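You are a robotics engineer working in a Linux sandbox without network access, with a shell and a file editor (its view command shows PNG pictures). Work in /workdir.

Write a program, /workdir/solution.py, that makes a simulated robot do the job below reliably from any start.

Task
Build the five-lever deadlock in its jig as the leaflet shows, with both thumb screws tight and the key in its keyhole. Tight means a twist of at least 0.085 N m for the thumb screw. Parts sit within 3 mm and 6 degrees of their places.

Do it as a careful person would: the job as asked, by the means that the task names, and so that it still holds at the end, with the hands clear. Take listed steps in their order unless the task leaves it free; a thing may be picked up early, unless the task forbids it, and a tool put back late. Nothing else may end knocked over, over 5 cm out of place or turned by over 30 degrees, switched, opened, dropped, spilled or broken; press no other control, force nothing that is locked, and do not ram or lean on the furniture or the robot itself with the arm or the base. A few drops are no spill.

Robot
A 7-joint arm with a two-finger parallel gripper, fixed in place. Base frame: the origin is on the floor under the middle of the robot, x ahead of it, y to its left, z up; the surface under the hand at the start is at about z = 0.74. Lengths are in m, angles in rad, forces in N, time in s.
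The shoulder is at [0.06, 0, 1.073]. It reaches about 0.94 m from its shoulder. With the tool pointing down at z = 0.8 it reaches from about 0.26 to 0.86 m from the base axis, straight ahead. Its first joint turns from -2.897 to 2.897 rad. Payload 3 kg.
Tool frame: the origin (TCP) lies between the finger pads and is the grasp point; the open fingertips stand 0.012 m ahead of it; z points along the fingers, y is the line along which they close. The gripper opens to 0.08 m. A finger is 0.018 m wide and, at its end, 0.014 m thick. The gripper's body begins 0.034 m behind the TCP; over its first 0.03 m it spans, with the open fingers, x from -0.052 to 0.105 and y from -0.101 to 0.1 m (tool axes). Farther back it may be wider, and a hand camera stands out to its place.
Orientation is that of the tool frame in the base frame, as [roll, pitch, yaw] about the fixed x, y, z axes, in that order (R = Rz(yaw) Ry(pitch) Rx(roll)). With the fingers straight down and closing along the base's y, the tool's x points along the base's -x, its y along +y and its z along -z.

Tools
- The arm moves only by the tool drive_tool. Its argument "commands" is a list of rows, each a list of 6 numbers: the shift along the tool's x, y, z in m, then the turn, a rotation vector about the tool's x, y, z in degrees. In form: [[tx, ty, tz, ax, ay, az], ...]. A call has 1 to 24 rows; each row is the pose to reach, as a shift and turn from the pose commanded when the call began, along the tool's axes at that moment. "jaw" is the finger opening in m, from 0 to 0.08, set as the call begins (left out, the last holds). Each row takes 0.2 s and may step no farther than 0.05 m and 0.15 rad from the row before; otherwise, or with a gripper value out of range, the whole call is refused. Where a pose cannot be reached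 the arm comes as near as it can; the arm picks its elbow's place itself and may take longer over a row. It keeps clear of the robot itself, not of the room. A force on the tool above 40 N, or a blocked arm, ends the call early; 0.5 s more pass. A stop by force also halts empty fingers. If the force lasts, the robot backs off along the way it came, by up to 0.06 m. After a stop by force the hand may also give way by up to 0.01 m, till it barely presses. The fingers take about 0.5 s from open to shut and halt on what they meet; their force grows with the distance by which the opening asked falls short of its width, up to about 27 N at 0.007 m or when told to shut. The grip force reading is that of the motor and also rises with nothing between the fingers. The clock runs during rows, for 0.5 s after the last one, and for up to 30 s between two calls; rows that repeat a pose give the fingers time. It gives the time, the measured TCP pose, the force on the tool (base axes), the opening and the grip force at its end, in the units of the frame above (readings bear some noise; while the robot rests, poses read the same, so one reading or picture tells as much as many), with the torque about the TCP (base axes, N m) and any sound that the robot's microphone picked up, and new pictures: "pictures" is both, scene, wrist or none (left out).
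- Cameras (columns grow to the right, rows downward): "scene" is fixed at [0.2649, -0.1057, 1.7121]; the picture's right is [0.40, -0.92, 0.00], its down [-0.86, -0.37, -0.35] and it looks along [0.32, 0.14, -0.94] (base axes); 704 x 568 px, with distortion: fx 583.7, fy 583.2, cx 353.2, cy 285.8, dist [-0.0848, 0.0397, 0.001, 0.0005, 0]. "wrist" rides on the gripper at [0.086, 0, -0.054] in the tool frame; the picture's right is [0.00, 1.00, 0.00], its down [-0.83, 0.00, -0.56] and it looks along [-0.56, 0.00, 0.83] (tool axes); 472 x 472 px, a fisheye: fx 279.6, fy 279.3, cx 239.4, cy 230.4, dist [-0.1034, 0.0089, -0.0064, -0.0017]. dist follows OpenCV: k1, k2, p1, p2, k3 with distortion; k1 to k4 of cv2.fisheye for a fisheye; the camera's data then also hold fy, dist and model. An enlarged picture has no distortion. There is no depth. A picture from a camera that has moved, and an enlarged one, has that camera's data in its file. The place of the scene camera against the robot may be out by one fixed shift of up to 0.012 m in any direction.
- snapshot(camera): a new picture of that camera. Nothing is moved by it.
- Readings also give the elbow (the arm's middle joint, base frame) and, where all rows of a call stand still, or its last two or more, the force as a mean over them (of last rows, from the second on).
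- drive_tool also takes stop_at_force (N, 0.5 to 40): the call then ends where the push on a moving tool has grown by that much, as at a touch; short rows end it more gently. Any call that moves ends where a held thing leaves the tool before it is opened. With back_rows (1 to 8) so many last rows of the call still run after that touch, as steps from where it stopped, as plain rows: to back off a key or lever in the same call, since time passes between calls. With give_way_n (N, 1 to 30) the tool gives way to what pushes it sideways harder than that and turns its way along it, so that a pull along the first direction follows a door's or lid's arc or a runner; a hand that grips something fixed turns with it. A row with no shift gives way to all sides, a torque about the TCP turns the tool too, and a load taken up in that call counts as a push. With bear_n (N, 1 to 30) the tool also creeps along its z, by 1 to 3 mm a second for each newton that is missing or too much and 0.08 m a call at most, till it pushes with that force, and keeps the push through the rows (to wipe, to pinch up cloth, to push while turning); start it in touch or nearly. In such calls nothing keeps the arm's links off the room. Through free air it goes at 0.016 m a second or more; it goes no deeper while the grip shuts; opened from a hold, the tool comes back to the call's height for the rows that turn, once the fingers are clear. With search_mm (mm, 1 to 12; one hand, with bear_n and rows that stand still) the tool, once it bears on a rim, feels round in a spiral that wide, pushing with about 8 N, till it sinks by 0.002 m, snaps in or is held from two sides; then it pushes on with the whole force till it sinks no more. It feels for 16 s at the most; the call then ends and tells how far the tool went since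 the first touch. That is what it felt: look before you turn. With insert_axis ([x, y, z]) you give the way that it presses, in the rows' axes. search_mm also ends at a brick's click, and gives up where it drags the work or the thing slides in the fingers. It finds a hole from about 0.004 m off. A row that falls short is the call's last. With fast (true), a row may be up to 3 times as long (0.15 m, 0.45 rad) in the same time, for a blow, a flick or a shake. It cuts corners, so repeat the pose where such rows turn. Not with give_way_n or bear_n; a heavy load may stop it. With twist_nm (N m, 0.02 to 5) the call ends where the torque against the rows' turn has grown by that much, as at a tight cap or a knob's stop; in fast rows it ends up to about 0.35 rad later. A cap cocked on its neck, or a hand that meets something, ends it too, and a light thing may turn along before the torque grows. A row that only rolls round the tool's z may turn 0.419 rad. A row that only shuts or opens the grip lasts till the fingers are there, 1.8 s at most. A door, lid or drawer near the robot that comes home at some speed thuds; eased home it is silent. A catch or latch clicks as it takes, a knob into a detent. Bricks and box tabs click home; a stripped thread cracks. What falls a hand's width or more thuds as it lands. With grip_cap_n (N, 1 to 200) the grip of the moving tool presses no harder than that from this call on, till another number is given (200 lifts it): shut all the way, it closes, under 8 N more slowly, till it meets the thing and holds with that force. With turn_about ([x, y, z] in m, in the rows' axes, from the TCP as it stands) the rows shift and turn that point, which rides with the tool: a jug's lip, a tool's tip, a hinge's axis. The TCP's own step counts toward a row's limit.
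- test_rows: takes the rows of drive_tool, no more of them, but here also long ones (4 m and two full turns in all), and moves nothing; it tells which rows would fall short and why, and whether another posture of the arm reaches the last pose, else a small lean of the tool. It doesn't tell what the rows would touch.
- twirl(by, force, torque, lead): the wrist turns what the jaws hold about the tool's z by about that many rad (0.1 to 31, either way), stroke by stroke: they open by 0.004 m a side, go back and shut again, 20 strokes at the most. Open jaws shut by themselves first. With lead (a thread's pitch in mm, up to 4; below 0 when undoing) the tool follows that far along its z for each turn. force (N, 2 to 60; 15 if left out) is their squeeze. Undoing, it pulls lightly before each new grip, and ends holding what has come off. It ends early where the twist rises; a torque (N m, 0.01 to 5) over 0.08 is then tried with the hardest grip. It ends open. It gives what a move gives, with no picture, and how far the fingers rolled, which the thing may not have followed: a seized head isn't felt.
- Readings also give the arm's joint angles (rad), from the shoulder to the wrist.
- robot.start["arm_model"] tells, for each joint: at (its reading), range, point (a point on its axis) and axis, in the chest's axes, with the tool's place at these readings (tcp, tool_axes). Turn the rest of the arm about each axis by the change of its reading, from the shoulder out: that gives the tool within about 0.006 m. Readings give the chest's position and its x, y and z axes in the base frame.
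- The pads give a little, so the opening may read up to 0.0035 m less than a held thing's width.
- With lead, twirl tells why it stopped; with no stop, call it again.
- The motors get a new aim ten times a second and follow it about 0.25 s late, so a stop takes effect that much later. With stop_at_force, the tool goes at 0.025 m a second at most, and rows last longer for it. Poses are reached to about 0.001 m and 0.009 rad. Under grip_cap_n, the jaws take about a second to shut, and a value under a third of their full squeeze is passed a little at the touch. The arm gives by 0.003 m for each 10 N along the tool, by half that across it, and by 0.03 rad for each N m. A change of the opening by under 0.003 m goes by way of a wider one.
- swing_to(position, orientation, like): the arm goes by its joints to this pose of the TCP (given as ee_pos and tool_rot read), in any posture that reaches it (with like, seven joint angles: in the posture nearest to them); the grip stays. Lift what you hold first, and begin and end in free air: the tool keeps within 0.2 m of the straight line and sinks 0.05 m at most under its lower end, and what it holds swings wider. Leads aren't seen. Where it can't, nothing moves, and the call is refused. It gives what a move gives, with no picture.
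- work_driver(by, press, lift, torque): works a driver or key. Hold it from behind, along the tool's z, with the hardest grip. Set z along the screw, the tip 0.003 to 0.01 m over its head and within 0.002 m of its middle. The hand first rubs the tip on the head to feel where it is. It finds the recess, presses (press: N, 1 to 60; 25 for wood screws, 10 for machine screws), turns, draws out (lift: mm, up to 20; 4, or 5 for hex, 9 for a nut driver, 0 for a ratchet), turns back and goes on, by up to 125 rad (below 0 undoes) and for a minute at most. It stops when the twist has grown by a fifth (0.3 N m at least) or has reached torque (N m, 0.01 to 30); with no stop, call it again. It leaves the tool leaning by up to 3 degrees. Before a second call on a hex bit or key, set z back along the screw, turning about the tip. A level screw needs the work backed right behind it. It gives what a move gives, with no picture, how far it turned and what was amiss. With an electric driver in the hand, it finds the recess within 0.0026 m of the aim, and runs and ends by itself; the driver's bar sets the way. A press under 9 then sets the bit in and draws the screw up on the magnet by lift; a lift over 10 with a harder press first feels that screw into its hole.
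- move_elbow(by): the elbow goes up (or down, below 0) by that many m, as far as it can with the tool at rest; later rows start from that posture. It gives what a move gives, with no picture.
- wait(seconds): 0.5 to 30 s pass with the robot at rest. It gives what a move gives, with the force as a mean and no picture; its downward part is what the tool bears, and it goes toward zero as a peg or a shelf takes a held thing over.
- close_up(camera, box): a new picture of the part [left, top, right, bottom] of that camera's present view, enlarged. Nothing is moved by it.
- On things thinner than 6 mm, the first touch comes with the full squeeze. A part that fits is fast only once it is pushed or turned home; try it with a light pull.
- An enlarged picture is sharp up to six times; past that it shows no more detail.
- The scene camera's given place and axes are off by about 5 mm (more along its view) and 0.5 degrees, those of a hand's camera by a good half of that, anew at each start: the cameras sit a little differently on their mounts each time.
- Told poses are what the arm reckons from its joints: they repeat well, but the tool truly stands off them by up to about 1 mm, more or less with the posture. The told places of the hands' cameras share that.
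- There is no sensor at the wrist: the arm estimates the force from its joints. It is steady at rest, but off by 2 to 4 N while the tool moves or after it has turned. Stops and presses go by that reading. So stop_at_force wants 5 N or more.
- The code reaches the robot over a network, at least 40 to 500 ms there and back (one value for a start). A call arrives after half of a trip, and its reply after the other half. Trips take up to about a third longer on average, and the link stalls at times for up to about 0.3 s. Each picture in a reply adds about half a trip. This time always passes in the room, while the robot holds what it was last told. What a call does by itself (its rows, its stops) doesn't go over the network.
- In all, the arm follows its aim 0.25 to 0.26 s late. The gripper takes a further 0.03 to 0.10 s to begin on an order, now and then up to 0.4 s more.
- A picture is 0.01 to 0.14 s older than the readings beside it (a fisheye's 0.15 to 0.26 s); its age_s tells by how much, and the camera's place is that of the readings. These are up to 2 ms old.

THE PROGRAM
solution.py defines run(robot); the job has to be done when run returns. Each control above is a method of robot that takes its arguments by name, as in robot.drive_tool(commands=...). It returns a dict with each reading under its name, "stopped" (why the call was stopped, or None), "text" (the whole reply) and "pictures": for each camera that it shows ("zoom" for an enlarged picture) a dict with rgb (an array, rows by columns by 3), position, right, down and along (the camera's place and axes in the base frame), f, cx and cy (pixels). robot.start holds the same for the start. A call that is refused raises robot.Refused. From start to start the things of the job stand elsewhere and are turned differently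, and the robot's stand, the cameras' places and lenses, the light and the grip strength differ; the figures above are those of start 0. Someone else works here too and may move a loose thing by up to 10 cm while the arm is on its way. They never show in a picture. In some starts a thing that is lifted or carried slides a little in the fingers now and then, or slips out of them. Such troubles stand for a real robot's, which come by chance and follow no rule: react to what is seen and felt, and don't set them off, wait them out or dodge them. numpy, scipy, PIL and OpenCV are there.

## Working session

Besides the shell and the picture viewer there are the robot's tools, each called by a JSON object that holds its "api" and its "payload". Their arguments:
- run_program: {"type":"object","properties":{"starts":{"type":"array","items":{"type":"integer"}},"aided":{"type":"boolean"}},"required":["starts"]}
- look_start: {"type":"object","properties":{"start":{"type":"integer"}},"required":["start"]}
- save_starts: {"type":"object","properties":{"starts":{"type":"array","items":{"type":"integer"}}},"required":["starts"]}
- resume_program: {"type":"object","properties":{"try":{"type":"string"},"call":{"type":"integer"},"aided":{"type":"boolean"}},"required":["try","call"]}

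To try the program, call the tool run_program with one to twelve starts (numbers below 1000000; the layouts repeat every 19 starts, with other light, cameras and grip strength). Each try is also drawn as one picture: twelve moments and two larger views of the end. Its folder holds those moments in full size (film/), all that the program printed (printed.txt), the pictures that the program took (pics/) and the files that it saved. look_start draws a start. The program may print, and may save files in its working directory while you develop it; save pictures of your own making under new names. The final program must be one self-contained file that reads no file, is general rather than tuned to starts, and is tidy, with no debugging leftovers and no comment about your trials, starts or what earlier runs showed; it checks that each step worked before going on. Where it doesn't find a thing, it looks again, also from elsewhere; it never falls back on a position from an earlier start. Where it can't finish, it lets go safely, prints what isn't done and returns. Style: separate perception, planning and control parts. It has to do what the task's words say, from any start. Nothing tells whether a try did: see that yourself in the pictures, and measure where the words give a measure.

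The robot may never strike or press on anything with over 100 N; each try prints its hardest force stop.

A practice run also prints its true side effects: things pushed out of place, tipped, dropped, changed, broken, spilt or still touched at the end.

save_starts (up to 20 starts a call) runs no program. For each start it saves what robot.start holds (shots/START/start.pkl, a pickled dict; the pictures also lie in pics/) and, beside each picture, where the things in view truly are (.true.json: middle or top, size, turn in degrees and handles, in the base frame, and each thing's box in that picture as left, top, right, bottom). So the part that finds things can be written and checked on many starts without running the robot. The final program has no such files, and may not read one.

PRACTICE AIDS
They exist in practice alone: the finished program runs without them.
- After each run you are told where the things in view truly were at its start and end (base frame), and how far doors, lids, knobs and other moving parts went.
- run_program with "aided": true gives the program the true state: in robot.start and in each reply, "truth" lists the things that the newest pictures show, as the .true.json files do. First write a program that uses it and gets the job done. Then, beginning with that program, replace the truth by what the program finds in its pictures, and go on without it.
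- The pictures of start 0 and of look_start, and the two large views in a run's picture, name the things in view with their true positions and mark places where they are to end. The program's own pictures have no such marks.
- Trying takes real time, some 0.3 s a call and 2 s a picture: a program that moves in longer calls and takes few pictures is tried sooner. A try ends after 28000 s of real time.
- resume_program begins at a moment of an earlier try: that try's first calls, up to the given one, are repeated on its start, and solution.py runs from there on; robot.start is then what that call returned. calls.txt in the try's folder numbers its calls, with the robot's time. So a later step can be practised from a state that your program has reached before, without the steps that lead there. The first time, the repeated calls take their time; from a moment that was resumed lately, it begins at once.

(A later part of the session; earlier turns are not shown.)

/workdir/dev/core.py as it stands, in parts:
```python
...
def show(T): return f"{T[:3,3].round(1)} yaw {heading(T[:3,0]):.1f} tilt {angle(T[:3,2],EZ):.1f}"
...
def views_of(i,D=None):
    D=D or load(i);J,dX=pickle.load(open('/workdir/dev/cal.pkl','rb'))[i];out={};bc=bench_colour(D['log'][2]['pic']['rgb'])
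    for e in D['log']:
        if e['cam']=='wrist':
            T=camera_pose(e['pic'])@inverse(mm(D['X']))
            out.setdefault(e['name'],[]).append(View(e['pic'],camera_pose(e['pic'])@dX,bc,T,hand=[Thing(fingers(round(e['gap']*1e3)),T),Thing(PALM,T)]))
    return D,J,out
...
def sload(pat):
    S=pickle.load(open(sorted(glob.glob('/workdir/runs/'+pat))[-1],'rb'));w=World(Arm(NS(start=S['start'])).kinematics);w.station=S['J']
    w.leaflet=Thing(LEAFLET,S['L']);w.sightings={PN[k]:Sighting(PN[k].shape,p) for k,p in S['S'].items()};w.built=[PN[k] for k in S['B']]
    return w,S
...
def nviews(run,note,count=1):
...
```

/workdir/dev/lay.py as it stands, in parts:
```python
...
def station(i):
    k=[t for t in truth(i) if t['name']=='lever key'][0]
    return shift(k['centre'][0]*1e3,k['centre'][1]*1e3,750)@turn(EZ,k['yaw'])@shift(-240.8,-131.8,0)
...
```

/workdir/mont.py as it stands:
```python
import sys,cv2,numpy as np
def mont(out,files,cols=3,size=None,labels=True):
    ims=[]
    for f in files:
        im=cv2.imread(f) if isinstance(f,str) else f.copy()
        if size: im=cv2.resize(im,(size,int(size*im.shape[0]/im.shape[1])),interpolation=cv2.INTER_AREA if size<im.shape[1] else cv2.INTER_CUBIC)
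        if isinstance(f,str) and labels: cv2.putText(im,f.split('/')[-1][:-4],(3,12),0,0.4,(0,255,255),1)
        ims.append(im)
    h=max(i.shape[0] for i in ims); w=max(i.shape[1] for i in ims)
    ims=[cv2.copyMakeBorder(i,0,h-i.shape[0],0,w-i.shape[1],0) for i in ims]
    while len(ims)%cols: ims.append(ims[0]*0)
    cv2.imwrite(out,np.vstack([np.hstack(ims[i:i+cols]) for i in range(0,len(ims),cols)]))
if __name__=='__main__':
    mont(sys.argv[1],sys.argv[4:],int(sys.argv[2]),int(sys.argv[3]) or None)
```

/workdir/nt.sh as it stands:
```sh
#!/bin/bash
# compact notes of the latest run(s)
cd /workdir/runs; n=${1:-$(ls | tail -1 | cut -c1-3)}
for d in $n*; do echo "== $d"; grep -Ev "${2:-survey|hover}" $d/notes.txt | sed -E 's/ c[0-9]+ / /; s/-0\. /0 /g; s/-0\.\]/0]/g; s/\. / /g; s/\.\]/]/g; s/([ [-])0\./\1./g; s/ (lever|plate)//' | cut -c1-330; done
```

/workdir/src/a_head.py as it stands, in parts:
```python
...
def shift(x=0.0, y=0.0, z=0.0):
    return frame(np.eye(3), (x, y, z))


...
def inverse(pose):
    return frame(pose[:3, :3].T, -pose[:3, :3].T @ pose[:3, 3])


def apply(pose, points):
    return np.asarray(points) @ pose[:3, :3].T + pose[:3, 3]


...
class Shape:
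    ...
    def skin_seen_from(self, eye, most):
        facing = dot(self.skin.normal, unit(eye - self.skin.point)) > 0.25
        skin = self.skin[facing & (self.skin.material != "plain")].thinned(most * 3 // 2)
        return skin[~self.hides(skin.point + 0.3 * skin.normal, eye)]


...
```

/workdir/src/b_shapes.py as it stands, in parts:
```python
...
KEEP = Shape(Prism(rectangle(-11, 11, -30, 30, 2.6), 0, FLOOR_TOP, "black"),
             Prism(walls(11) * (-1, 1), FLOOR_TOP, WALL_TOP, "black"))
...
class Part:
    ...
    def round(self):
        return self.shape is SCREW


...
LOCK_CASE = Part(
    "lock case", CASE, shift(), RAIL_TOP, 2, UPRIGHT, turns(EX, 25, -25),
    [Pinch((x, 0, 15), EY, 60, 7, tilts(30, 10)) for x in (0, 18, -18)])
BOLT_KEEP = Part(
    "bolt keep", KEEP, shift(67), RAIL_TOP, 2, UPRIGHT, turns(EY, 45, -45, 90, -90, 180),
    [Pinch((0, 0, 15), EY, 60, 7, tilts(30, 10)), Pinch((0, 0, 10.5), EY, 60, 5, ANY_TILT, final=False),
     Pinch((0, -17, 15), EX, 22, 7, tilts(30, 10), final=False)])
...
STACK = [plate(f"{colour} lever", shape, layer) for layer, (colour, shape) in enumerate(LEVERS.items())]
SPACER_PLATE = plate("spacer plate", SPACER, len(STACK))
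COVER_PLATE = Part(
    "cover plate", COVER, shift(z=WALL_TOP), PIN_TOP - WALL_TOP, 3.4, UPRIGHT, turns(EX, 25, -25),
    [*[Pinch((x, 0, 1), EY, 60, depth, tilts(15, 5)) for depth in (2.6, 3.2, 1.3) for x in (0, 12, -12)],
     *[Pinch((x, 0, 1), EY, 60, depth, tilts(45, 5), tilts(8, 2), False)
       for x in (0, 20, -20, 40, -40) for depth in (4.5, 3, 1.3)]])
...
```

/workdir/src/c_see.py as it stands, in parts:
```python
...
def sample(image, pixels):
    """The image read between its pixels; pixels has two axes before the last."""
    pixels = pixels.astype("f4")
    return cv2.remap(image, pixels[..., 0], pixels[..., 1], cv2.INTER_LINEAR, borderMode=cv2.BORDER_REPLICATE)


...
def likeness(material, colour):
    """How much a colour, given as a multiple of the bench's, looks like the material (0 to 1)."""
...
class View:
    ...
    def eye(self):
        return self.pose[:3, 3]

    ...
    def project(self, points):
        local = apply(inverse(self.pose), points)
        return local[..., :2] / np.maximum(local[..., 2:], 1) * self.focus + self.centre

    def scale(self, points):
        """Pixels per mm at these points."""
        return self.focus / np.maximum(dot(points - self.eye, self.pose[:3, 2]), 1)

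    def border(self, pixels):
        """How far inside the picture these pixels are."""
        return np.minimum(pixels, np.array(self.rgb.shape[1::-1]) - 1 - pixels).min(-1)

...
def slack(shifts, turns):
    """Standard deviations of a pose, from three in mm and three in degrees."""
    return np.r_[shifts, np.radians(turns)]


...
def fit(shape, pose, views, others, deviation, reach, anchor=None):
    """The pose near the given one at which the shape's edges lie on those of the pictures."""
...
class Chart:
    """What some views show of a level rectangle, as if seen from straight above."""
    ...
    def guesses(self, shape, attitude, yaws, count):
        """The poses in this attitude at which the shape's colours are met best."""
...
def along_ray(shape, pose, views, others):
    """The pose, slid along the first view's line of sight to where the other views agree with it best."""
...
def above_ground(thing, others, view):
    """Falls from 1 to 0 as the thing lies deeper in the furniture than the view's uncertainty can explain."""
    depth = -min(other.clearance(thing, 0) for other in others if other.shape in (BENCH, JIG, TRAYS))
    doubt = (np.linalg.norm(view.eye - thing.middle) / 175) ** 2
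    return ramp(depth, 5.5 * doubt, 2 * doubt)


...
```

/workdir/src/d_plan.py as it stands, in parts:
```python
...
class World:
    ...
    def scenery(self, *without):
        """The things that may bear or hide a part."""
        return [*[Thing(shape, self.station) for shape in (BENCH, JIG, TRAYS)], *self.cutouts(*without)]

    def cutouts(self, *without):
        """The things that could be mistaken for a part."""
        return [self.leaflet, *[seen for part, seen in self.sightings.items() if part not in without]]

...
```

{"api": "run_program", "payload": {"starts": [97,99,100,102,103,104,106,108,112]}}

```text
start 97: the program ran to its end; ended at 1892 s after 938 calls; force stops 0; side effects: none; picture: runs/036_start97/film.png
truly, at the start (base frame, m): lock case middle [0.21, 0.638, 0.759], turned 159.0 degrees; bolt keep middle [0.524, 0.632, 0.75], turned 83.0 degrees; dead bolt middle [0.487, 0.752, 0.749], turned -30.0 degrees; red lever middle [0.585, 0.445, 0.759], turned -45.0 degrees; white lever middle [0.487, 0.455, 0.759], turned -45.0 degrees; blue lever middle [0.629, 0.489, 0.759], turned -45.0 degrees; black lever middle [0.541, 0.401, 0.759], turned -45.0 degrees; green lever middle [0.531, 0.499, 0.759], turned -45.0 degrees; spacer plate middle [0.572, 0.542, 0.759], turned -43.0 degrees; cover plate middle [0.344, 0.785, 0.759], turned -36.0 degrees; lever key middle [0.667, 0.515, 0.784], turned -45.0 degrees; thumb screw middle [0.355, 0.635, 0.761], turned -3.0 degrees; thumb screw middle [0.343, 0.428, 0.75], turned -145.0 degrees; detent ring middle [0.515, 0.229, 0.752], turned -45.0 degrees; contact rotor middle [0.554, 0.19, 0.757], turned -45.0 degrees; face cap middle [0.573, 0.27, 0.753], turned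 -45.0 degrees
truly, at the end (base frame, m): lock case middle [0.406, 0.592, 0.763], turned -46.0 degrees; bolt keep middle [0.453, 0.546, 0.76], turned -45.0 degrees; dead bolt middle [0.421, 0.585, 0.761], turned -45.0 degrees; cover plate middle [0.406, 0.592, 0.772], turned -46.0 degrees; lever key middle [0.393, 0.58, 0.786], turned -46.0 degrees; thumb screw middle [0.42, 0.548, 0.772], turned -94.0 degrees; thumb screw middle [0.393, 0.637, 0.772], turned -164.0 degrees; rivet middle [0.163, 0.793, 0.765], turned -45.0 degrees; rivet middle [0.197, 0.827, 0.765], turned -45.0 degrees; face cap middle [0.573, 0.27, 0.753], turned -45.0 degrees; deadlock leaflet middle [0.597, 0.845, 0.873], turned -43.0 degrees; detent ring middle [0.515, 0.229, 0.752], turned -45.0 degrees; locking bar middle [0.129, 0.827, 0.76], turned -45.0 degrees
The lock is built.
sim 1892 s, cpu 279 s, 938 calls, 382 MB

start 99: the program ran to its end; ended at 2028 s after 903 calls; force stops 0; side effects: none; picture: runs/036_start99/film.png
truly, at the start (base frame, m): lock case middle [0.259, 0.492, 0.753], turned 6.0 degrees; bolt keep middle [0.13, 0.559, 0.75], turned 157.0 degrees; dead bolt middle [0.242, 0.625, 0.757], turned -126.0 degrees; red lever middle [0.506, 0.439, 0.758], turned -45.0 degrees; white lever middle [0.416, 0.455, 0.759], turned -45.0 degrees; blue lever middle [0.558, 0.489, 0.759], turned -45.0 degrees; black lever middle [0.47, 0.401, 0.759], turned -45.0 degrees; green lever middle [0.46, 0.503, 0.759], turned -48.0 degrees; spacer plate middle [0.508, 0.542, 0.759], turned -46.0 degrees; cover plate middle [0.277, 0.795, 0.759], turned -45.0 degrees; lever key middle [0.596, 0.516, 0.784], turned -45.0 degrees; thumb screw middle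 [0.454, 0.603, 0.75], turned 136.0 degrees; thumb screw middle [0.609, 0.569, 0.75], turned -132.0 degrees; detent ring middle [0.444, 0.229, 0.752], turned -45.0 degrees; face cap middle [0.502, 0.27, 0.753], turned -45.0 degrees; contact rotor middle [0.484, 0.19, 0.757], turned -45.0 degrees
truly, at the end (base frame, m): lock case middle [0.336, 0.593, 0.763], turned -45.0 degrees; bolt keep middle [0.382, 0.546, 0.76], turned -45.0 degrees; dead bolt middle [0.351, 0.585, 0.761], turned -45.0 degrees; spacer plate middle [0.336, 0.601, 0.769], turned -45.0 degrees; cover plate middle [0.336, 0.592, 0.772], turned -45.0 degrees; lever key middle [0.323, 0.58, 0.786], turned -45.0 degrees; thumb screw middle [0.35, 0.549, 0.772], turned 129.0 degrees; thumb screw middle [0.322, 0.637, 0.772], turned 177.0 degrees; rivet middle [0.092, 0.793, 0.765], turned -45.0 degrees; deadlock leaflet middle [0.482, 0.835, 0.873], turned -48.0 degrees; rivet middle [0.126, 0.827, 0.765], turned -45.0 degrees; face cap middle [0.502, 0.27, 0.753], turned -45.0 degrees; detent ring middle [0.444, 0.229, 0.752], turned -45.0 degrees; locking bar middle [0.058, 0.827, 0.76], turned -45.0 degrees
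The lock is built.
The thumb screw 2 is down and turned as hard as the fingers can, but its torque was not felt.
sim 2028 s, cpu 95 s, 903 calls, 412 MB

start 100: the program ran to its end; ended at 1395 s after 832 calls; force stops 1, the hardest at 40 N; side effects: none; picture: runs/036_start100/film.png
truly, at the start (base frame, m): lock case middle [0.52, 0.306, 0.761], turned -176.0 degrees; bolt keep middle [0.415, 0.153, 0.75], turned -99.0 degrees; dead bolt middle [0.514, 0.403, 0.753], turned -173.0 degrees; red lever middle [0.628, -0.099, 0.759], turned -90.0 degrees; white lever middle [0.557, -0.011, 0.758], turned -90.0 degrees; blue lever middle [0.69, -0.099, 0.759], turned -90.0 degrees; black lever middle [0.57, -0.096, 0.759], turned -88.0 degrees; green lever middle [0.617, -0.022, 0.757], turned -90.0 degrees; spacer plate middle [0.692, -0.019, 0.759], turned -97.0 degrees; cover plate middle [0.707, 0.307, 0.759], turned -91.0 degrees; lever key middle [0.736, -0.107, 0.784], turned -90.0 degrees; thumb screw middle [0.697, 0.145, 0.75], turned -173.0 degrees; thumb screw middle [0.416, -0.14, 0.75], turned 84.0 degrees; switch base middle [0.419, -0.318, 0.76], turned -78.0 degrees; contact rotor middle [0.426, -0.258, 0.757], turned -90.0 degrees; ignition housing middle [0.496, -0.297, 0.769], turned -100.0 degrees
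truly, at the end (base frame, m): lock case middle [0.606, 0.132, 0.763], turned -91.0 degrees; bolt keep middle [0.605, 0.065, 0.76], turned -90.0 degrees; dead bolt middle [0.611, 0.116, 0.761], turned -91.0 degrees; spacer plate middle [0.612, 0.137, 0.769], turned -91.0 degrees; cover plate middle [0.606, 0.132, 0.772], turned -91.0 degrees; lever key middle [0.588, 0.132, 0.786], turned -91.0 degrees; thumb screw middle [0.584, 0.091, 0.772], turned 155.0 degrees; thumb screw middle [0.628, 0.173, 0.772], turned 134.0 degrees; rivet middle [0.576, 0.445, 0.765], turned -90.0 degrees; rivet middle [0.624, 0.445, 0.765], turned -90.0 degrees; deadlock leaflet middle [0.905, 0.127, 0.873], turned -88.0 degrees; face cap middle [0.496, -0.214, 0.753], turned -90.0 degrees; detent ring middle [0.426, -0.202, 0.752], turned -90.0 degrees; locking bar middle [0.576, 0.493, 0.76], turned -90.0 degrees
The lock is built.
sim 1395 s, cpu 146 s, 832 calls, 387 MB

start 102: the program ran to its end; ended at 1530 s after 850 calls; force stops 0; side effects: none; picture: runs/036_start102/film.png
truly, at the start (base frame, m): lock case middle [0.482, 0.205, 0.758], turned -21.0 degrees; bolt keep middle [0.729, -0.057, 0.75], turned 173.0 degrees; dead bolt middle [0.496, 0.073, 0.754], turned -133.0 degrees; red lever middle [0.628, -0.249, 0.759], turned -90.0 degrees; white lever middle [0.566, -0.173, 0.759], turned -90.0 degrees; blue lever middle [0.69, -0.249, 0.759], turned -90.0 degrees; black lever middle [0.566, -0.249, 0.759], turned -90.0 degrees; green lever middle [0.618, -0.164, 0.758], turned -83.0 degrees; spacer plate middle [0.67, -0.158, 0.749], turned -90.0 degrees; cover plate middle [0.708, 0.166, 0.759], turned -90.0 degrees; lever key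 middle [0.736, -0.257, 0.784], turned -90.0 degrees; thumb screw middle [0.585, 0.007, 0.761], turned -13.0 degrees; thumb screw middle [0.511, 0.005, 0.75], turned -52.0 degrees; locking bar middle [0.576, 0.343, 0.76], turned -90.0 degrees; lock cylinder middle [0.576, 0.391, 0.758], turned -90.0 degrees; shackle middle [0.662, 0.366, 0.78], turned -90.0 degrees
truly, at the end (base frame, m): lock case middle [0.606, -0.018, 0.763], turned -91.0 degrees; bolt keep middle [0.606, -0.085, 0.76], turned -90.0 degrees; dead bolt middle [0.612, -0.034, 0.761], turned -91.0 degrees; cover plate middle [0.606, -0.019, 0.772], turned -91.0 degrees; lever key middle [0.588, -0.018, 0.786], turned -91.0 degrees; thumb screw middle [0.629, 0.022, 0.772], turned -21.0 degrees; thumb screw middle [0.584, -0.059, 0.772], turned -95.0 degrees; rivet middle [0.576, 0.295, 0.765], turned -90.0 degrees; deadlock leaflet middle [0.878, -0.096, 0.873], turned -92.0 degrees; rivet middle [0.624, 0.295, 0.765], turned -90.0 degrees; face cap middle [0.496, -0.364, 0.753], turned -90.0 degrees; detent ring middle [0.426, -0.352, 0.752], turned -90.0 degrees; locking bar middle [0.576, 0.343, 0.76], turned -90.0 degrees
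The lock is built.
sim 1530 s, cpu 124 s, 850 calls, 385 MB

start 103: the program ran to its end; ended at 2025 s after 1079 calls; force stops 0; side effects: none; picture: runs/036_start103/film.png
truly, at the start (base frame, m): lock case middle [0.183, 0.599, 0.753], turned -91.0 degrees; bolt keep middle [0.282, 0.5, 0.75], turned -150.0 degrees; dead bolt middle [0.436, 0.765, 0.753], turned 177.0 degrees; red lever middle [0.549, 0.48, 0.759], turned -45.0 degrees; white lever middle [0.448, 0.493, 0.759], turned -45.0 degrees; blue lever middle [0.593, 0.524, 0.759], turned -45.0 degrees; black lever middle [0.503, 0.435, 0.759], turned -46.0 degrees; green lever middle [0.496, 0.534, 0.759], turned -45.0 degrees; spacer plate middle [0.55, 0.594, 0.749], turned -47.0 degrees; cover plate middle [0.311, 0.821, 0.759], turned -46.0 degrees; lever key middle [0.631, 0.551, 0.784], turned -45.0 degrees; thumb screw middle [0.414, 0.631, 0.757], turned 135.0 degrees; thumb screw middle [0.464, 0.653, 0.75], turned -18.0 degrees; rivet middle [0.128, 0.828, 0.765], turned -45.0 degrees; locking bar middle [0.094, 0.862, 0.76], turned -45.0 degrees; rivet middle [0.162, 0.862, 0.765], turned -45.0 degrees
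truly, at the end (base frame, m): lock case middle [0.37, 0.628, 0.763], turned -46.0 degrees; bolt keep middle [0.417, 0.581, 0.76], turned -45.0 degrees; dead bolt middle [0.385, 0.621, 0.761], turned -46.0 degrees; spacer plate middle [0.371, 0.636, 0.769], turned -46.0 degrees; cover plate middle [0.37, 0.628, 0.772], turned -46.0 degrees; lever key middle [0.357, 0.616, 0.786], turned -46.0 degrees; thumb screw middle [0.384, 0.584, 0.772], turned 130.0 degrees; thumb screw middle [0.357, 0.673, 0.772], turned -130.0 degrees; rivet middle [0.128, 0.828, 0.765], turned -45.0 degrees; rivet middle [0.162, 0.862, 0.765], turned -45.0 degrees; deadlock leaflet middle [0.56, 0.873, 0.873], turned -42.0 degrees; face cap middle [0.537, 0.305, 0.753], turned -45.0 degrees; detent ring middle [0.479, 0.264, 0.752], turned -45.0 degrees; locking bar middle [0.094, 0.862, 0.76], turned -45.0 degrees
The lock is built.
sim 2025 s, cpu 382 s, 1079 calls, 429 MB

start 104: the program ran to its end; ended at 447 s after 180 calls; force stops 0; side effects: none; picture: runs/036_start104/film.png
truly, at the start (base frame, m): lock case middle [0.54, 0.574, 0.753], turned -124.0 degrees; bolt keep middle [0.48, 0.299, 0.756], turned 161.0 degrees; dead bolt middle [0.312, 0.429, 0.749], turned 143.0 degrees; red lever middle [0.62, 0.339, 0.759], turned -45.0 degrees; white lever middle [0.522, 0.349, 0.759], turned -41.0 degrees; blue lever middle [0.664, 0.383, 0.759], turned -45.0 degrees; black lever middle [0.576, 0.295, 0.759], turned -45.0 degrees; green lever middle [0.559, 0.388, 0.759], turned -56.0 degrees; spacer plate middle [0.609, 0.435, 0.759], turned -45.0 degrees; cover plate middle [0.376, 0.681, 0.759], turned -39.0 degrees; lever key middle [0.702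, 0.409, 0.784], turned -45.0 degrees; thumb screw middle [0.424, 0.382, 0.75], turned 178.0 degrees; thumb screw middle [0.437, 0.513, 0.761], turned 54.0 degrees; detent ring middle [0.55, 0.123, 0.752], turned -45.0 degrees; contact rotor middle [0.59, 0.083, 0.757], turned -45.0 degrees; switch base middle [0.627, 0.036, 0.76], turned -33.0 degrees
truly, at the end (base frame, m): lock case middle [0.441, 0.486, 0.763], turned -45.0 degrees; bolt keep middle [0.48, 0.299, 0.756], turned 161.0 degrees; dead bolt middle [0.312, 0.429, 0.749], turned 143.0 degrees; red lever middle [0.62, 0.339, 0.759], turned -45.0 degrees; white lever middle [0.522, 0.349, 0.759], turned -41.0 degrees; blue lever middle [0.664, 0.383, 0.759], turned -45.0 degrees; black lever middle [0.576, 0.295, 0.759], turned -45.0 degrees; green lever middle [0.559, 0.388, 0.759], turned -56.0 degrees; spacer plate middle [0.609, 0.435, 0.759], turned -45.0 degrees; cover plate middle [0.376, 0.681, 0.759], turned -39.0 degrees; lever key middle [0.702, 0.409, 0.784], turned -45.0 degrees; thumb screw middle [0.424, 0.382, 0.75], turned 178.0 degrees; thumb screw middle [0.378, 0.348, 0.747], turned 3.0 degrees; rivet middle [0.199, 0.687, 0.765], turned -45.0 degrees; rivet middle [0.233, 0.721, 0.765], turned -45.0 degrees; face cap middle [0.608, 0.164, 0.753], turned -45.0 degrees
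Stopped: the bolt keep cannot be found.
Not fitted: bolt keep, dead bolt, red lever, white lever, blue lever, black lever, green lever, spacer plate, cover plate, thumb screw 1, thumb screw 2, key.
sim 447 s, cpu 226 s, 180 calls, 414 MB

start 106: the program ran to its end; ended at 1252 s after 715 calls; force stops 0; side effects: none; picture: runs/036_start106/film.png
truly, at the start (base frame, m): lock case middle [0.294, 0.616, 0.761], turned 151.0 degrees; bolt keep middle [0.385, 0.458, 0.75], turned -175.0 degrees; dead bolt middle [0.291, 0.749, 0.757], turned -61.0 degrees; red lever middle [0.616, 0.408, 0.759], turned -49.0 degrees; white lever middle [0.524, 0.421, 0.759], turned -46.0 degrees; blue lever middle [0.664, 0.454, 0.759], turned -45.0 degrees; black lever middle [0.576, 0.366, 0.759], turned -45.0 degrees; green lever middle [0.566, 0.463, 0.759], turned -45.0 degrees; spacer plate middle [0.613, 0.507, 0.759], turned -46.0 degrees; cover plate middle [0.383, 0.76, 0.759], turned -45.0 degrees; lever key middle [0.702, 0.48, 0.784], turned -45.0 degrees; thumb screw middle [0.371, 0.676, 0.758], turned 13.0 degrees; thumb screw middle [0.6, 0.633, 0.75], turned 47.0 degrees; detent ring middle [0.55, 0.194, 0.752], turned -45.0 degrees; contact rotor middle [0.59, 0.154, 0.757], turned -45.0 degrees; face cap middle [0.608, 0.235, 0.753], turned -45.0 degrees
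truly, at the end (base frame, m): lock case middle [0.441, 0.557, 0.763], turned -46.0 degrees; bolt keep middle [0.488, 0.509, 0.76], turned -44.0 degrees; dead bolt middle [0.457, 0.55, 0.761], turned -45.0 degrees; cover plate middle [0.441, 0.558, 0.772], turned -46.0 degrees; lever key middle [0.428, 0.545, 0.786], turned -46.0 degrees; thumb screw middle [0.428, 0.602, 0.772], turned -10.0 degrees; thumb screw middle [0.455, 0.513, 0.772], turned 27.0 degrees; rivet middle [0.198, 0.757, 0.765], turned -45.0 degrees; rivet middle [0.232, 0.791, 0.765], turned -45.0 degrees; face cap middle [0.608, 0.235, 0.753], turned -45.0 degrees; detent ring middle [0.55, 0.194, 0.752], turned -45.0 degrees; deadlock leaflet middle [0.711, 0.737, 0.873], turned -42.0 degrees; locking bar middle [0.164, 0.791, 0.76], turned -45.0 degrees
The lock is built.
sim 1252 s, cpu 94 s, 715 calls, 376 MB

start 108: the program ran to its end; ended at 1344 s after 763 calls; force stops 0; side effects: none; picture: runs/036_start108/film.png
truly, at the start (base frame, m): lock case middle [0.732, 0.119, 0.753], turned 36.0 degrees; bolt keep middle [0.493, 0.128, 0.75], turned 55.0 degrees; dead bolt middle [0.605, 0.329, 0.757], turned 48.0 degrees; red lever middle [0.628, -0.099, 0.759], turned -90.0 degrees; white lever middle [0.566, -0.023, 0.759], turned -90.0 degrees; blue lever middle [0.69, -0.099, 0.759], turned -90.0 degrees; black lever middle [0.566, -0.099, 0.759], turned -90.0 degrees; green lever middle [0.618, -0.024, 0.758], turned -90.0 degrees; spacer plate middle [0.686, -0.018, 0.759], turned -78.0 degrees; cover plate middle [0.708, 0.316, 0.759], turned -90.0 degrees; lever key middle [0.736, -0.107, 0.784], turned -90.0 degrees; thumb screw middle [0.604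, 0.251, 0.758], turned -87.0 degrees; thumb screw middle [0.633, 0.145, 0.761], turned -59.0 degrees; face cap middle [0.496, -0.214, 0.753], turned -90.0 degrees; detent ring middle [0.426, -0.202, 0.752], turned -90.0 degrees; contact rotor middle [0.426, -0.258, 0.757], turned -90.0 degrees
truly, at the end (base frame, m): lock case middle [0.606, 0.132, 0.763], turned -91.0 degrees; bolt keep middle [0.605, 0.065, 0.76], turned -90.0 degrees; dead bolt middle [0.612, 0.116, 0.761], turned -91.0 degrees; cover plate middle [0.606, 0.131, 0.772], turned -91.0 degrees; lever key middle [0.588, 0.132, 0.786], turned -91.0 degrees; thumb screw middle [0.584, 0.091, 0.772], turned -124.0 degrees; thumb screw middle [0.629, 0.172, 0.772], turned -88.0 degrees; rivet middle [0.576, 0.445, 0.765], turned -90.0 degrees; rivet middle [0.624, 0.445, 0.765], turned -90.0 degrees; deadlock leaflet middle [0.919, 0.146, 0.873], turned -87.0 degrees; face cap middle [0.496, -0.214, 0.753], turned -90.0 degrees; detent ring middle [0.426, -0.202, 0.752], turned -90.0 degrees; locking bar middle [0.576, 0.493, 0.76], turned -90.0 degrees
The lock is built.
sim 1344 s, cpu 113 s, 763 calls, 376 MB

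start 112: the program ran to its end; ended at 1472 s after 820 calls; force stops 0; side effects: none; picture: runs/036_start112/film.png
truly, at the start (base frame, m): lock case middle [0.35, 0.446, 0.753], turned -45.0 degrees; bolt keep middle [0.577, 0.567, 0.75], turned 157.0 degrees; dead bolt middle [0.475, 0.606, 0.758], turned -38.0 degrees; red lever middle [0.655, 0.374, 0.759], turned -45.0 degrees; white lever middle [0.558, 0.384, 0.759], turned -45.0 degrees; blue lever middle [0.699, 0.418, 0.759], turned -45.0 degrees; black lever middle [0.608, 0.328, 0.759], turned -43.0 degrees; green lever middle [0.602, 0.428, 0.759], turned -45.0 degrees; spacer plate middle [0.638, 0.474, 0.759], turned -58.0 degrees; cover plate middle [0.418, 0.724, 0.759], turned -45.0 degrees; lever key middle [0.737, 0.445, 0.784], turned -45.0 degrees; thumb screw middle [0.443, 0.538, 0.761], turned -66.0 degrees; thumb screw middle [0.687, 0.543, 0.75], turned 6.0 degrees; rivet middle [0.234, 0.722, 0.765], turned -45.0 degrees; rivet middle [0.268, 0.756, 0.765], turned -45.0 degrees; locking bar middle [0.2, 0.756, 0.76], turned -45.0 degrees
truly, at the end (base frame, m): lock case middle [0.477, 0.522, 0.763], turned -45.0 degrees; bolt keep middle [0.523, 0.475, 0.76], turned -45.0 degrees; dead bolt middle [0.493, 0.515, 0.761], turned -46.0 degrees; cover plate middle [0.478, 0.522, 0.772], turned -45.0 degrees; lever key middle [0.465, 0.509, 0.786], turned -45.0 degrees; thumb screw middle [0.464, 0.567, 0.772], turned -95.0 degrees; thumb screw middle [0.491, 0.478, 0.772], turned -34.0 degrees; rivet middle [0.234, 0.722, 0.765], turned -45.0 degrees; rivet middle [0.268, 0.756, 0.765], turned -45.0 degrees; deadlock leaflet middle [0.718, 0.708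, 0.873], turned -42.0 degrees; face cap middle [0.643, 0.2, 0.753], turned -45.0 degrees; detent ring middle [0.585, 0.159, 0.752], turned -45.0 degrees; locking bar middle [0.2, 0.756, 0.76], turned -45.0 degrees
The lock is built.
sim 1472 s, cpu 126 s, 820 calls, 413 MB
```

```bash
cd /workdir; ./nt.sh 036_start104 "zzz" | grep -E "keep|PLAN|MISHAP" | cut -c1-150; cd runs; grep -HE "MISHAP|STOPPED|REFUSED|SOUND" 036_*/notes.txt | cut -c10-150 | sed 's/notes.txt//'
```

```text
12 survey bolt keep e0.00 f0.00 [33.3 -655.9 -750.7] y45.1 t0.0
17 PLAN thumb screw 1 to [50 -140 -10] p0 cost0 o14 f0.0 t0/0 y28/8
19 MISHAP the thumb screw 1 is no longer where it was
24 PLAN thumb screw 1 to [57 -147 4] p4 cost20 o14 f0.2 t45/24 y13/48
30 PLAN lock case to [0 0 0] p0 cost2 o14 f0.0 t0/0 y11/90
50 survey bolt keep e0.00 f0.00 [33.3 -655.9 -750.7] y45.1 t0.0
61 survey bolt keep e0.00 f0.00 [33.3 -655.9 -750.7] y45.1 t0.0
64 survey bolt keep e0.59 f0.48 [169.2 -98.4 -3.6] y-48.2 t86.8
65 survey bolt keep e0.56 f0.99 [-32.3 4.6 -3.5] y-33.1 t69.7
66 inspect bolt keep e0.17 f0.60 [-39.2 9.3 17.2] y-179.8 t10.9
75 survey bolt keep e0.36 f0.46 [161.3 -105.3 1.5] y-152.9 t12.1
78 survey bolt keep e0.61 f0.51 [169.1 -98.5 -3.2] y-49.4 t87.0
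79 survey bolt keep e0.52 f0.99 [-30.3 4.5 2.3] y178.6 t115.3
80 inspect bolt keep e0.00 f0.00 [33.3 -655.9 -750.7] y45.1 t0.0
100/:21 c53 STOPPED drive_tool stopped in row 16: the force on the tool passed its limit at 40 N (the F[3.2, -2.4, 2.2]
100/:22 c53 MISHAP stopped in row 16: the force on the tool passed its limit at 40 N (the readings are from after the stop); the com
100/:143 c436 STOPPED drive_tool stopped in row 3: the held thing left the tool; the commanded pose is F[-0.9, 0.6, 1.4]
100/:144 c436 MISHAP stopped in row 3: the held thing left the tool; the commanded pose is now the measured one
103/:73 c254 STOPPED drive_tool stopped in row 13: the held thing left the tool; the commanded pose is F[-3.0, 2.7, -2.1]
103/:74 c254 MISHAP stopped in row 13: the held thing left the tool; the commanded pose is now the measured one
103/:190 c632 STOPPED drive_tool stopped in row 6: the held thing left the tool; the commanded pose is F[-1.3, 3.3, 0.4]
103/:191 c632 MISHAP stopped in row 6: the held thing left the tool; the commanded pose is now the measured one
103/:208 c679 MISHAP the thumb screw 1 is no longer where it was
104/:19 c42 MISHAP the thumb screw 1 is no longer where it was
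106/:31 c80 MISHAP the bolt keep is no longer where it was
108/:38 c112 MISHAP the bolt keep is no longer where it was
112/:27 c90 STOPPED drive_tool stopped in row 6: the held thing left the tool; the commanded pose is F[3.9, -2.6, 1.3]
112/:28 c90 MISHAP stopped in row 6: the held thing left the tool; the commanded pose is now the measured one
97/:50 c193 STOPPED drive_tool stopped in row 4: the held thing left the tool; the commanded pose is F[-0.2, -3.0, 2.2]
97/:51 c193 MISHAP stopped in row 4: the held thing left the tool; the commanded pose is now the measured one
97/:159 c534 STOPPED drive_tool stopped in row 4: the held thing left the tool; the commanded pose is F[-1.9, -4.3, 2.9]
97/:160 c534 MISHAP stopped in row 4: the held thing left the tool; the commanded pose is now the measured one
97/:169 c585 STOPPED drive_tool stopped in row 15: the held thing left the tool; the commanded pose is F[-0.7, -3.8, 2.0]
97/:170 c585 MISHAP stopped in row 15: the held thing left the tool; the commanded pose is now the measured one
99/:34 c91 STOPPED drive_tool stopped in row 16: the held thing left the tool; the commanded pose is F[0.2, 0.5, -2.0]
99/:35 c91 MISHAP stopped in row 16: the held thing left the tool; the commanded pose is now the measured one
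```

View /workdir/runs/036_start104/film.png

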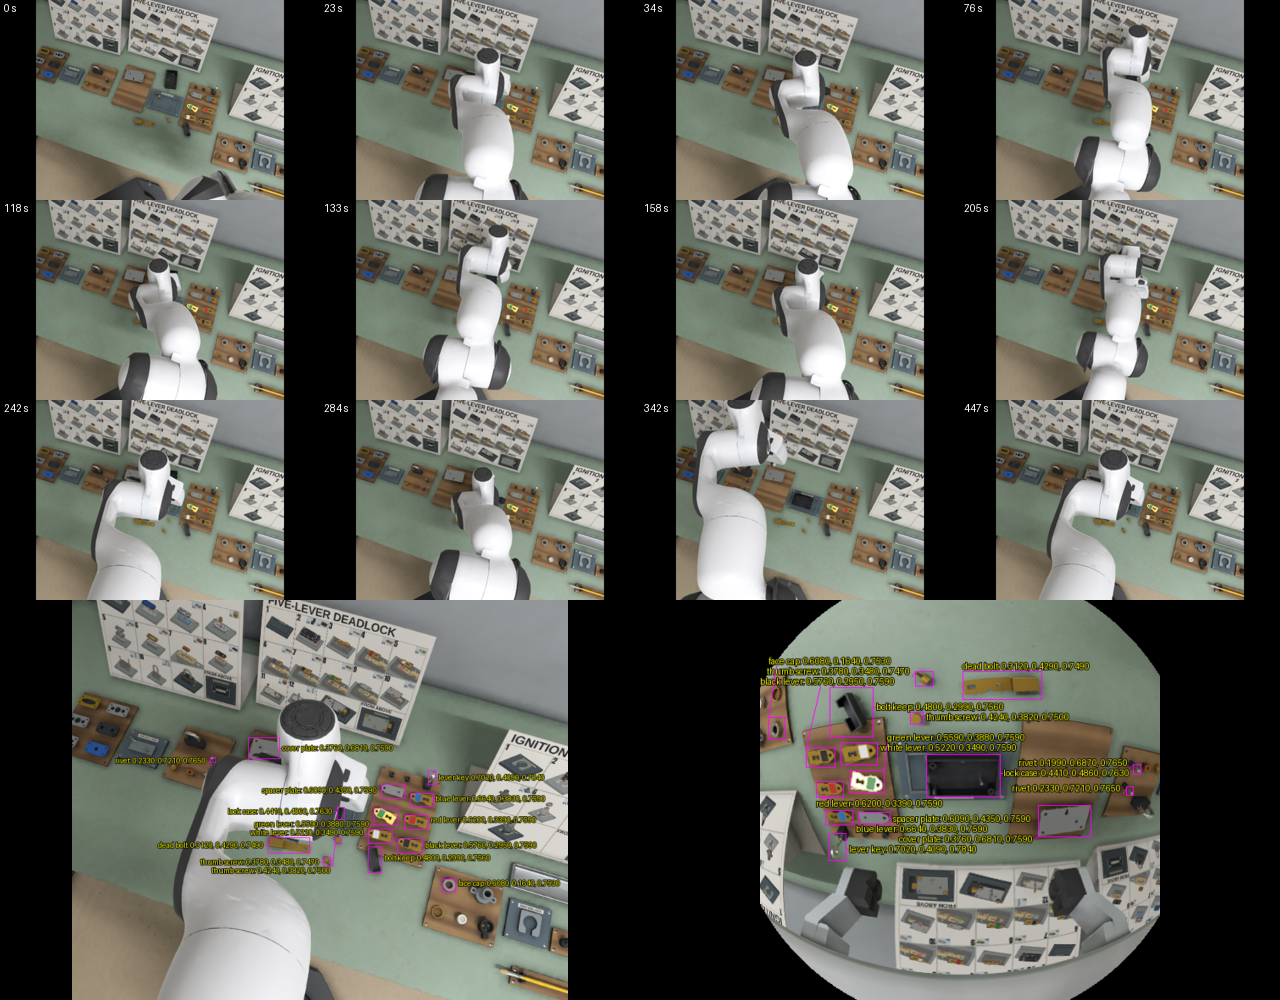

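```bash
cd /workdir; ls runs/036_start104/n06[45]* ; python mont.py pics/a.png 2 700 runs/036_start104/n064_0.jpg runs/036_start104/n065_0.jpg; ls -d runs/*_start{9,28,47,66,85} 2>/dev/null; grep -h "keep" runs/*_start9/notes.txt | head -12 | cut -c1-110
```

```text
runs/036_start104/n064_0.jpg
runs/036_start104/n064_1.jpg
runs/036_start104/n065_0.jpg
runs/007_start9
runs/020_start9
12 c32 survey bolt keep e0.50 f0.95 [159.9 -109.7 -45.4] y27.0 t5.4
34 c108 inspect bolt keep e0.13 f0.33 [175.7 -58.5 -40.3] y-161.6 t4.1
35 c112 around bolt keep e0.64 f0.81 [159.9 -103.3 -5.9] y-154.3 t9.6
36 c116 inspect bolt keep e0.68 f0.87 [160.2 -103.7 -4.8] y-154.4 t10.0
37 c116 PLAN bolt keep to [67. -0. -0.] p0 cost3 o14 f0.0 t10/0 y-64/90
38 c119 hover bolt keep e0.73 f0.86 d[-0.2 0.1 -0.1][-0. 0. -0.]
40 c131 in hand bolt keep e0.69 f0.86 d[0.4 -0.2 -0.4][0. -0. -0.4]
41 c134 in hand bolt keep e0.71 f0.98 d[0.1 -0. -0.1][-0.1 0. -0.2]
45 c148 in hand bolt keep e0.77 f0.97 d[-0.1 0. 0.][-0.1 -0.2 -0.]
46 c154 inspect bolt keep e0.70 f0.91 [66.4 0.1 0.] y-0.2 t0.2
47 c154 seat bolt keep e0.70 f0.91 d[-0.5 0.1 0.][-0. -0. -0.2]
```

View /workdir/pics/a.png

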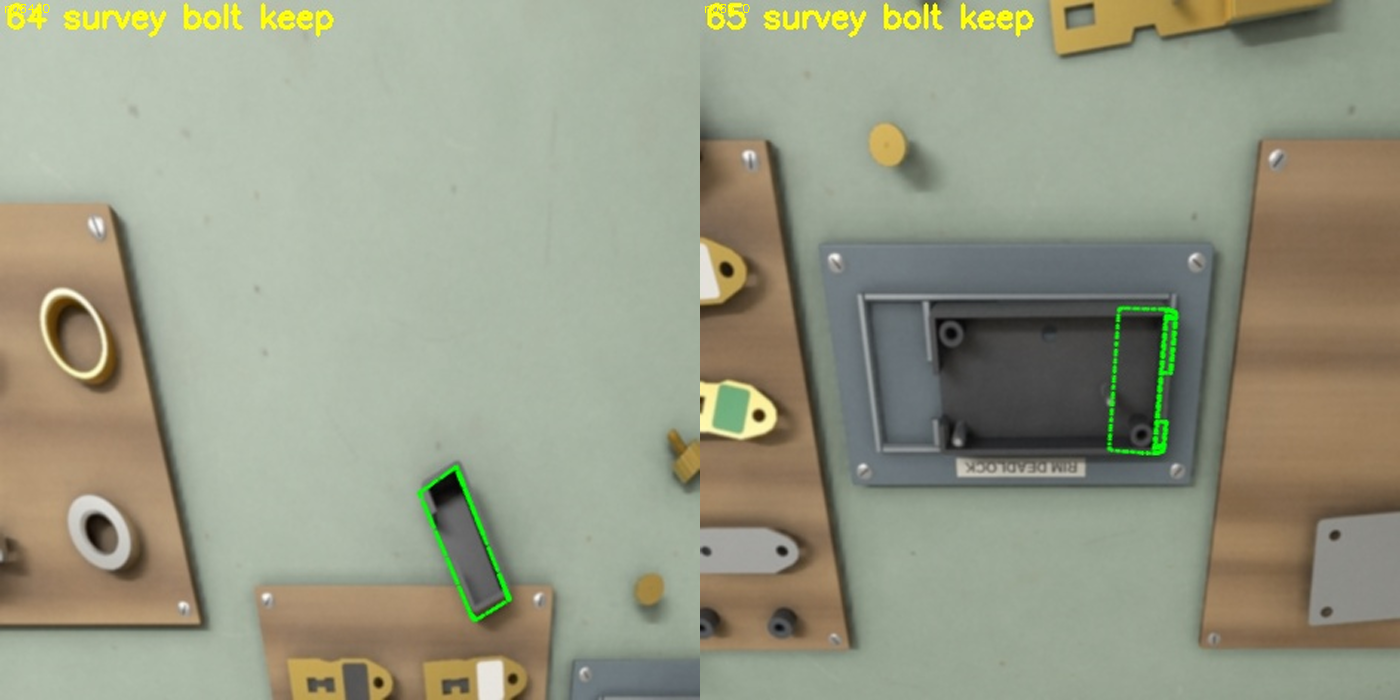

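```bash
cd /workdir/dev; cat replay.py; cat > t.py <<'X'
from core import *
run='036_start104';w,S=sload(run+'/s01*');V=nviews(run,50,9);p=BOLT_KEEP
chart=Chart(V,w.station@shift(z=-4),(350,300),w.cutouts());J=inverse(w.station);others=w.scenery();loose=slack((5,5,8),(7,7,8))
for pose in chart.guesses(KEEP,np.eye(4),np.arange(0,360,12),5):
    vs=chart.views_of(apply(pose,KEEP.middle),KEEP.radius);s=fit(KEEP,pose,vs[:1],others if len(vs)==1 else (),loose,7)
    print(show(J@pose),len(vs),'->',show(J@s.pose),round(s.edges,2),round(s.faces,2))
    if len(vs)>1:
        a=along_ray(KEEP,s.pose,vs,());t=fit(KEEP,a,vs,others,loose,7);print('    ',show(J@a),show(J@t.pose),round(t.edges,2),round(t.faces,2),above_ground(t,others,vs[0]))
        for v in vs:
            skin=KEEP.skin_seen_from(apply(inverse(t.pose),v.eye),150);c=sample(v.colour,v.project(apply(t.pose,skin.point))[:,None])[:,0];L=np.log(c+.05);b=likeness('black',c)<.5
            m=np.c_[L[:,0]-L[:,1],L[:,2]-L[:,1],c.max(1)];print('       ',b.mean().round(2),b.sum() and np.percentile(m[b],[15,50,85],axis=0).T.round(2).tolist())
X
python t.py
```

```text
import os;os.environ['OMP_NUM_THREADS']=os.environ['OPENBLAS_NUM_THREADS']='1'
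import glob,pickle,sys
exec(open(f'/workdir/runs/{sys.argv[1]}/solution.py').read().split('# ---- dev hooks')[0]); NOTE=lambda *a:0
_src=open(f'/workdir/runs/{sys.argv[1]}/solution.py').read()
if '_RNG = []' in _src: exec(_src[_src.index('_RNG = []'):])
NAMES={id(v):k for k,v in list(globals().items()) if isinstance(v,Shape)}; NAMES.update({id(v):f'LEVERS["{k}"]' for k,v in LEVERS.items()})
th=lambda t:(NAMES[id(t.shape)],t.pose)
class End(BaseException): pass
class R:
    class Refused(Exception): pass
    def __init__(s,st,L): s.start,s.L,s.k=st,L,0
    def __getattr__(s,n):
        def g(**kw):
            if s.k>=len(s.L) or s.L[s.k][0]!=n: raise End()
            r=s.L[s.k][2]; s.k+=1
            if isinstance(r,str): raise s.Refused(r)
            return r
        return g
_look=Cameras.look
def look(self,*a):
    v=_look(self,*a); v.k=self.robot.k-1; v.gap=round(self.arm.gap); return v
Cameras.look=look
vw=lambda v:(v.k,v.pose,v.bench_colour,v.tool,v.gap)
_f=find_in_hand
def find_in_hand(held,view,others):
    r=_f(held,view,others); C.append(('hand',th(held),vw(view),[th(t) for t in others],(r.pose,r.edges,r.faces))); return r
_s=search; _c=Chart.__init__
def ci(self,views,plane,half,ignored=()): _c(self,views,plane,half,ignored); self.ign=ignored
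Chart.__init__=ci
def search(part,chart,others,hints=(),tumbled=False):
    r=_s(part,chart,others,hints,tumbled); C.append(('search',part.name,([vw(v) for v in chart.views],chart.plane,chart.half_size,[th(t) for t in chart.ign]),[th(t) for t in others],hints,tumbled,(r.pose,r.edges,r.faces))); return r
def rlog(pat):
    f=glob.glob('/workdir/runs/'+pat+'/log.pk?')[0];h=open(f,'rb');a=pickle.load(h);L=[]
    if f.endswith('l'): return a
    with suppress(EOFError,pickle.UnpicklingError):
        while 1: L.append(pickle.load(h))
    return a,L
for run_ in sys.argv[1:]:
    C=[]; r=R(*rlog(run_)); _RNG=[]
    r.L=r.L[:{'022_start54':907,'022_start1':582}.get(run_)]
    try: run(r)
    except End: pass
    print(run_,r.k,len(r.L),len(C),flush=True); pickle.dump(C,open(f'/workdir/runs/{run_}/cases.pkl','wb'))
[ 158.2 -105.5   -4. ] yaw 24.0 tilt 0.0 2 -> [ 161.5 -105.3    1.1] yaw 27.6 tilt 13.5 0.3 0.46
     [ 161.4 -106.2  -16.8] yaw 27.6 tilt 13.5 [ 164.1 -100.6  -14.6] yaw 26.4 tilt 12.5 0.31 0.51 1.0
        0.57 [[0.1, 0.1, 0.11], [0.09, 0.16, 0.17], [0.75, 0.79, 0.85]]
        0.48 [[0.09, 0.1, 0.11], [0.06, 0.16, 0.17], [0.73, 0.76, 0.82]]
[ 158.2 -105.5   -4. ] yaw -156.0 tilt 0.0 2 -> [ 159.5 -102.6   -3.9] yaw -153.1 tilt 4.4 0.35 0.42
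     [ 159.5 -102.8   -9.9] yaw -153.1 tilt 4.4 [ 159.8 -108.2  -11.1] yaw -153.9 tilt 10.9 0.36 0.48 1.0
        0.6 [[0.09, 0.1, 0.11], [0.14, 0.16, 0.17], [0.75, 0.81, 0.87]]
        0.5 [[0.1, 0.1, 0.11], [0.09, 0.16, 0.17], [0.74, 0.77, 0.83]]
[240.4 124.6  -4. ] yaw -0.0 tilt 0.0 2 -> [245.2 127.7  -8.7] yaw -1.1 tilt 2.5 0.15 0.23
     [246.4 130.6 -13.8] yaw -1.1 tilt 2.5 [241.9 131.6 -15.7] yaw 0.6 tilt 7.0 0.16 0.03 1.0
        0.76 [[-0.0, 0.31, 0.34], [-0.67, -0.18, 0.01], [0.63, 1.08, 1.47]]
        0.77 [[-0.0, 0.3, 0.34], [-0.66, -0.17, 0.02], [0.57, 1.01, 1.41]]
[240.4 139.7  -4. ] yaw -0.0 tilt 0.0 2 -> [245.6 139.6  -8.4] yaw -0.9 tilt 10.9 0.14 0.29
     [245.6 139.6  -8.4] yaw -0.9 tilt 10.9 [241.4 139.4 -14.5] yaw -0.1 tilt 6.7 0.2 0.03 1.0
        0.73 [[-0.01, 0.17, 0.35], [-0.19, -0.02, 0.02], [0.79, 0.99, 1.21]]
        0.73 [[-0.01, 0.15, 0.35], [-0.19, -0.03, 0.02], [0.75, 0.93, 1.16]]
[240.4 124.6  -4. ] yaw 180.0 tilt 0.0 2 -> [244.  124.8  -3.4] yaw 179.9 tilt 7.8 0.14 0.25
     [244.  124.8  -3.4] yaw 179.9 tilt 7.8 [240.8 125.5  -5. ] yaw -173.3 tilt 6.9 0.13 0.04 1.0
        0.76 [[-0.01, 0.32, 0.35], [-0.69, -0.18, 0.01], [0.79, 1.11, 1.46]]
        0.77 [[-0.0, 0.31, 0.35], [-0.66, -0.18, 0.01], [0.77, 1.05, 1.41]]
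```

```bash
cd /workdir/dev; cat > t.py <<'X'
from core import *
def one(run):
    try:
        w,S=sload(run+'/s00*');n=[int(l.split()[0]) for l in open(f'/workdir/runs/{run}/notes.txt') if 'survey' in l][0];V=nviews(run,n,9)
    except Exception as e: return ''
    out=run[9:]+' '
    for p,m in ((LOCK_CASE,'black'),(BOLT_KEEP,'black'),(STACK[3],'black'),(COVER_PLATE,'steel'),(SPACER_PLATE,'steel'),(STACK[1],'white')):
        if p not in w.sightings: out+='- | ';continue
        t=w.sightings[p];v=max(V,key=lambda v:v.border(v.project(t.middle))/v.scale(t.middle))
        skin=p.shape.skin_seen_from(apply(inverse(t.pose),v.eye),300);skin=skin[skin.material==m];c=sample(v.colour,v.project(apply(t.pose,skin.point))[:,None])[:,0]
        out+=' '.join(f'{x*100:3.0f}' for x in np.percentile(c.max(1),[25,75]))+' | '
    return out
from multiprocessing import Pool
print('case keep blacklabel cover spacer white')
for o in Pool(2).imap(one,[f.split('/')[-2] for f in sorted(glob.glob('/workdir/runs/0[23][2346]_*/log.pk?'))]):
    if o: print(o)
X
python t.py
```

```text
case keep blacklabel cover spacer white
1  18  31 |  14  33 |  53  64 | 104 109 | 219 233 | 198 200 | 
40  23  36 |  17  43 |  48  53 | 113 118 | 110 117 | 183 185 | 
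45  16  30 |  14  28 |  39  49 |  94  98 |  80  88 | 148 150 | 
46  27  41 |  17  49 |  50  56 |  98 104 | 106 117 | 184 186 | 
48  15  32 |   9  32 |  38  45 |  91  96 |  91  96 | 153 154 | 
49  27  40 |  34  47 |  47  56 |  97 101 | 108 114 | 185 186 | 
51  19  41 |  14  43 |  49  57 | 105 111 | 109 116 | 187 189 | 
52  35  50 |  14  33 |  50  63 |  97 102 | 113 119 | 190 191 | 
53 - |   9  38 |  48  54 | 100 105 | 109 113 | 183 185 | 
54  26  39 |  14  38 |  46  61 |  94  99 | 100 107 | 174 177 | 
55  14  43 |  15  36 |  42  60 |  99 103 |  98 106 | 165 170 | 
56  22  45 |  20  69 |  48  60 |  98 103 | 108 113 | 182 183 | 
57  10  50 |  15  40 |  47  52 | 101 106 | 109 113 | 180 181 | 
58  10  29 |  13  33 |  44  49 |  93  97 | 166 185 | 155 157 | 
63  23  35 |   9  33 |  50  57 | 115 122 | 110 116 | 182 188 | 
67  13  26 |   9  29 |  40  48 |  84  87 |  96 101 | 160 162 | 
69  32  45 |  16  36 |  47  62 |  85  90 | 103 108 | 178 181 | 
72 - |  10  38 |  51  59 | 110 115 | 116 121 | 194 195 | 
73  27  39 |  13  35 |  48  56 | 102 107 | 109 114 | 179 181 | 
76  16  44 |  15  40 |  43  52 | 107 112 | 101 106 | 169 171 | 
77  19  33 |  16  37 |  49  54 | 104 110 | 187 198 | 177 179 | 
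78  26  38 |  18  43 |  52  63 | 112 117 | 118 124 | 191 193 | 
79  40  52 |  33  43 |  48  55 |  85  89 | 104 109 | 175 178 | 
80  26  44 |  12  43 |  49  52 | 113 119 | 113 118 | 181 184 | 
81  24  35 |   9  38 |  48  59 | 106 111 | 111 118 | 187 190 | 
82  22  34 |   9  29 |  42  49 | 108 113 |  99 104 | 156 161 | 
83  11  29 |  11  26 |  40  42 | - |  88  99 | 166 168 | 
90  36  49 |  17  35 |  51  59 |  99 104 | 111 116 | 189 191 | 
100  23  35 |  10  46 |  48  56 | 101 107 | 107 112 | 182 185 | 
102  17  33 |  11  27 |  44  53 |  91  94 |  92 104 | 168 169 | 
103  26  42 |  11  50 |  53  58 | 111 116 | 106 122 | 195 197 | 
104  27  45 | - |  59  65 | 115 122 | 128 134 | 212 213 | 
106  25  39 |  35  49 |  48  56 |  95  99 | 109 116 | 187 189 | 
108  18  36 |  18  46 |  43  46 |  87  91 |  98 102 | 161 162 | 
112  33  45 |  17  37 |  46  50 | - | 102 105 | 173 175 | 
97  24  38 |  15  42 |  48  54 | 108 115 | 105 111 | 180 182 | 
99  31  49 |  11  39 |  52  59 | - | 125 131 | 204 206 | 
```

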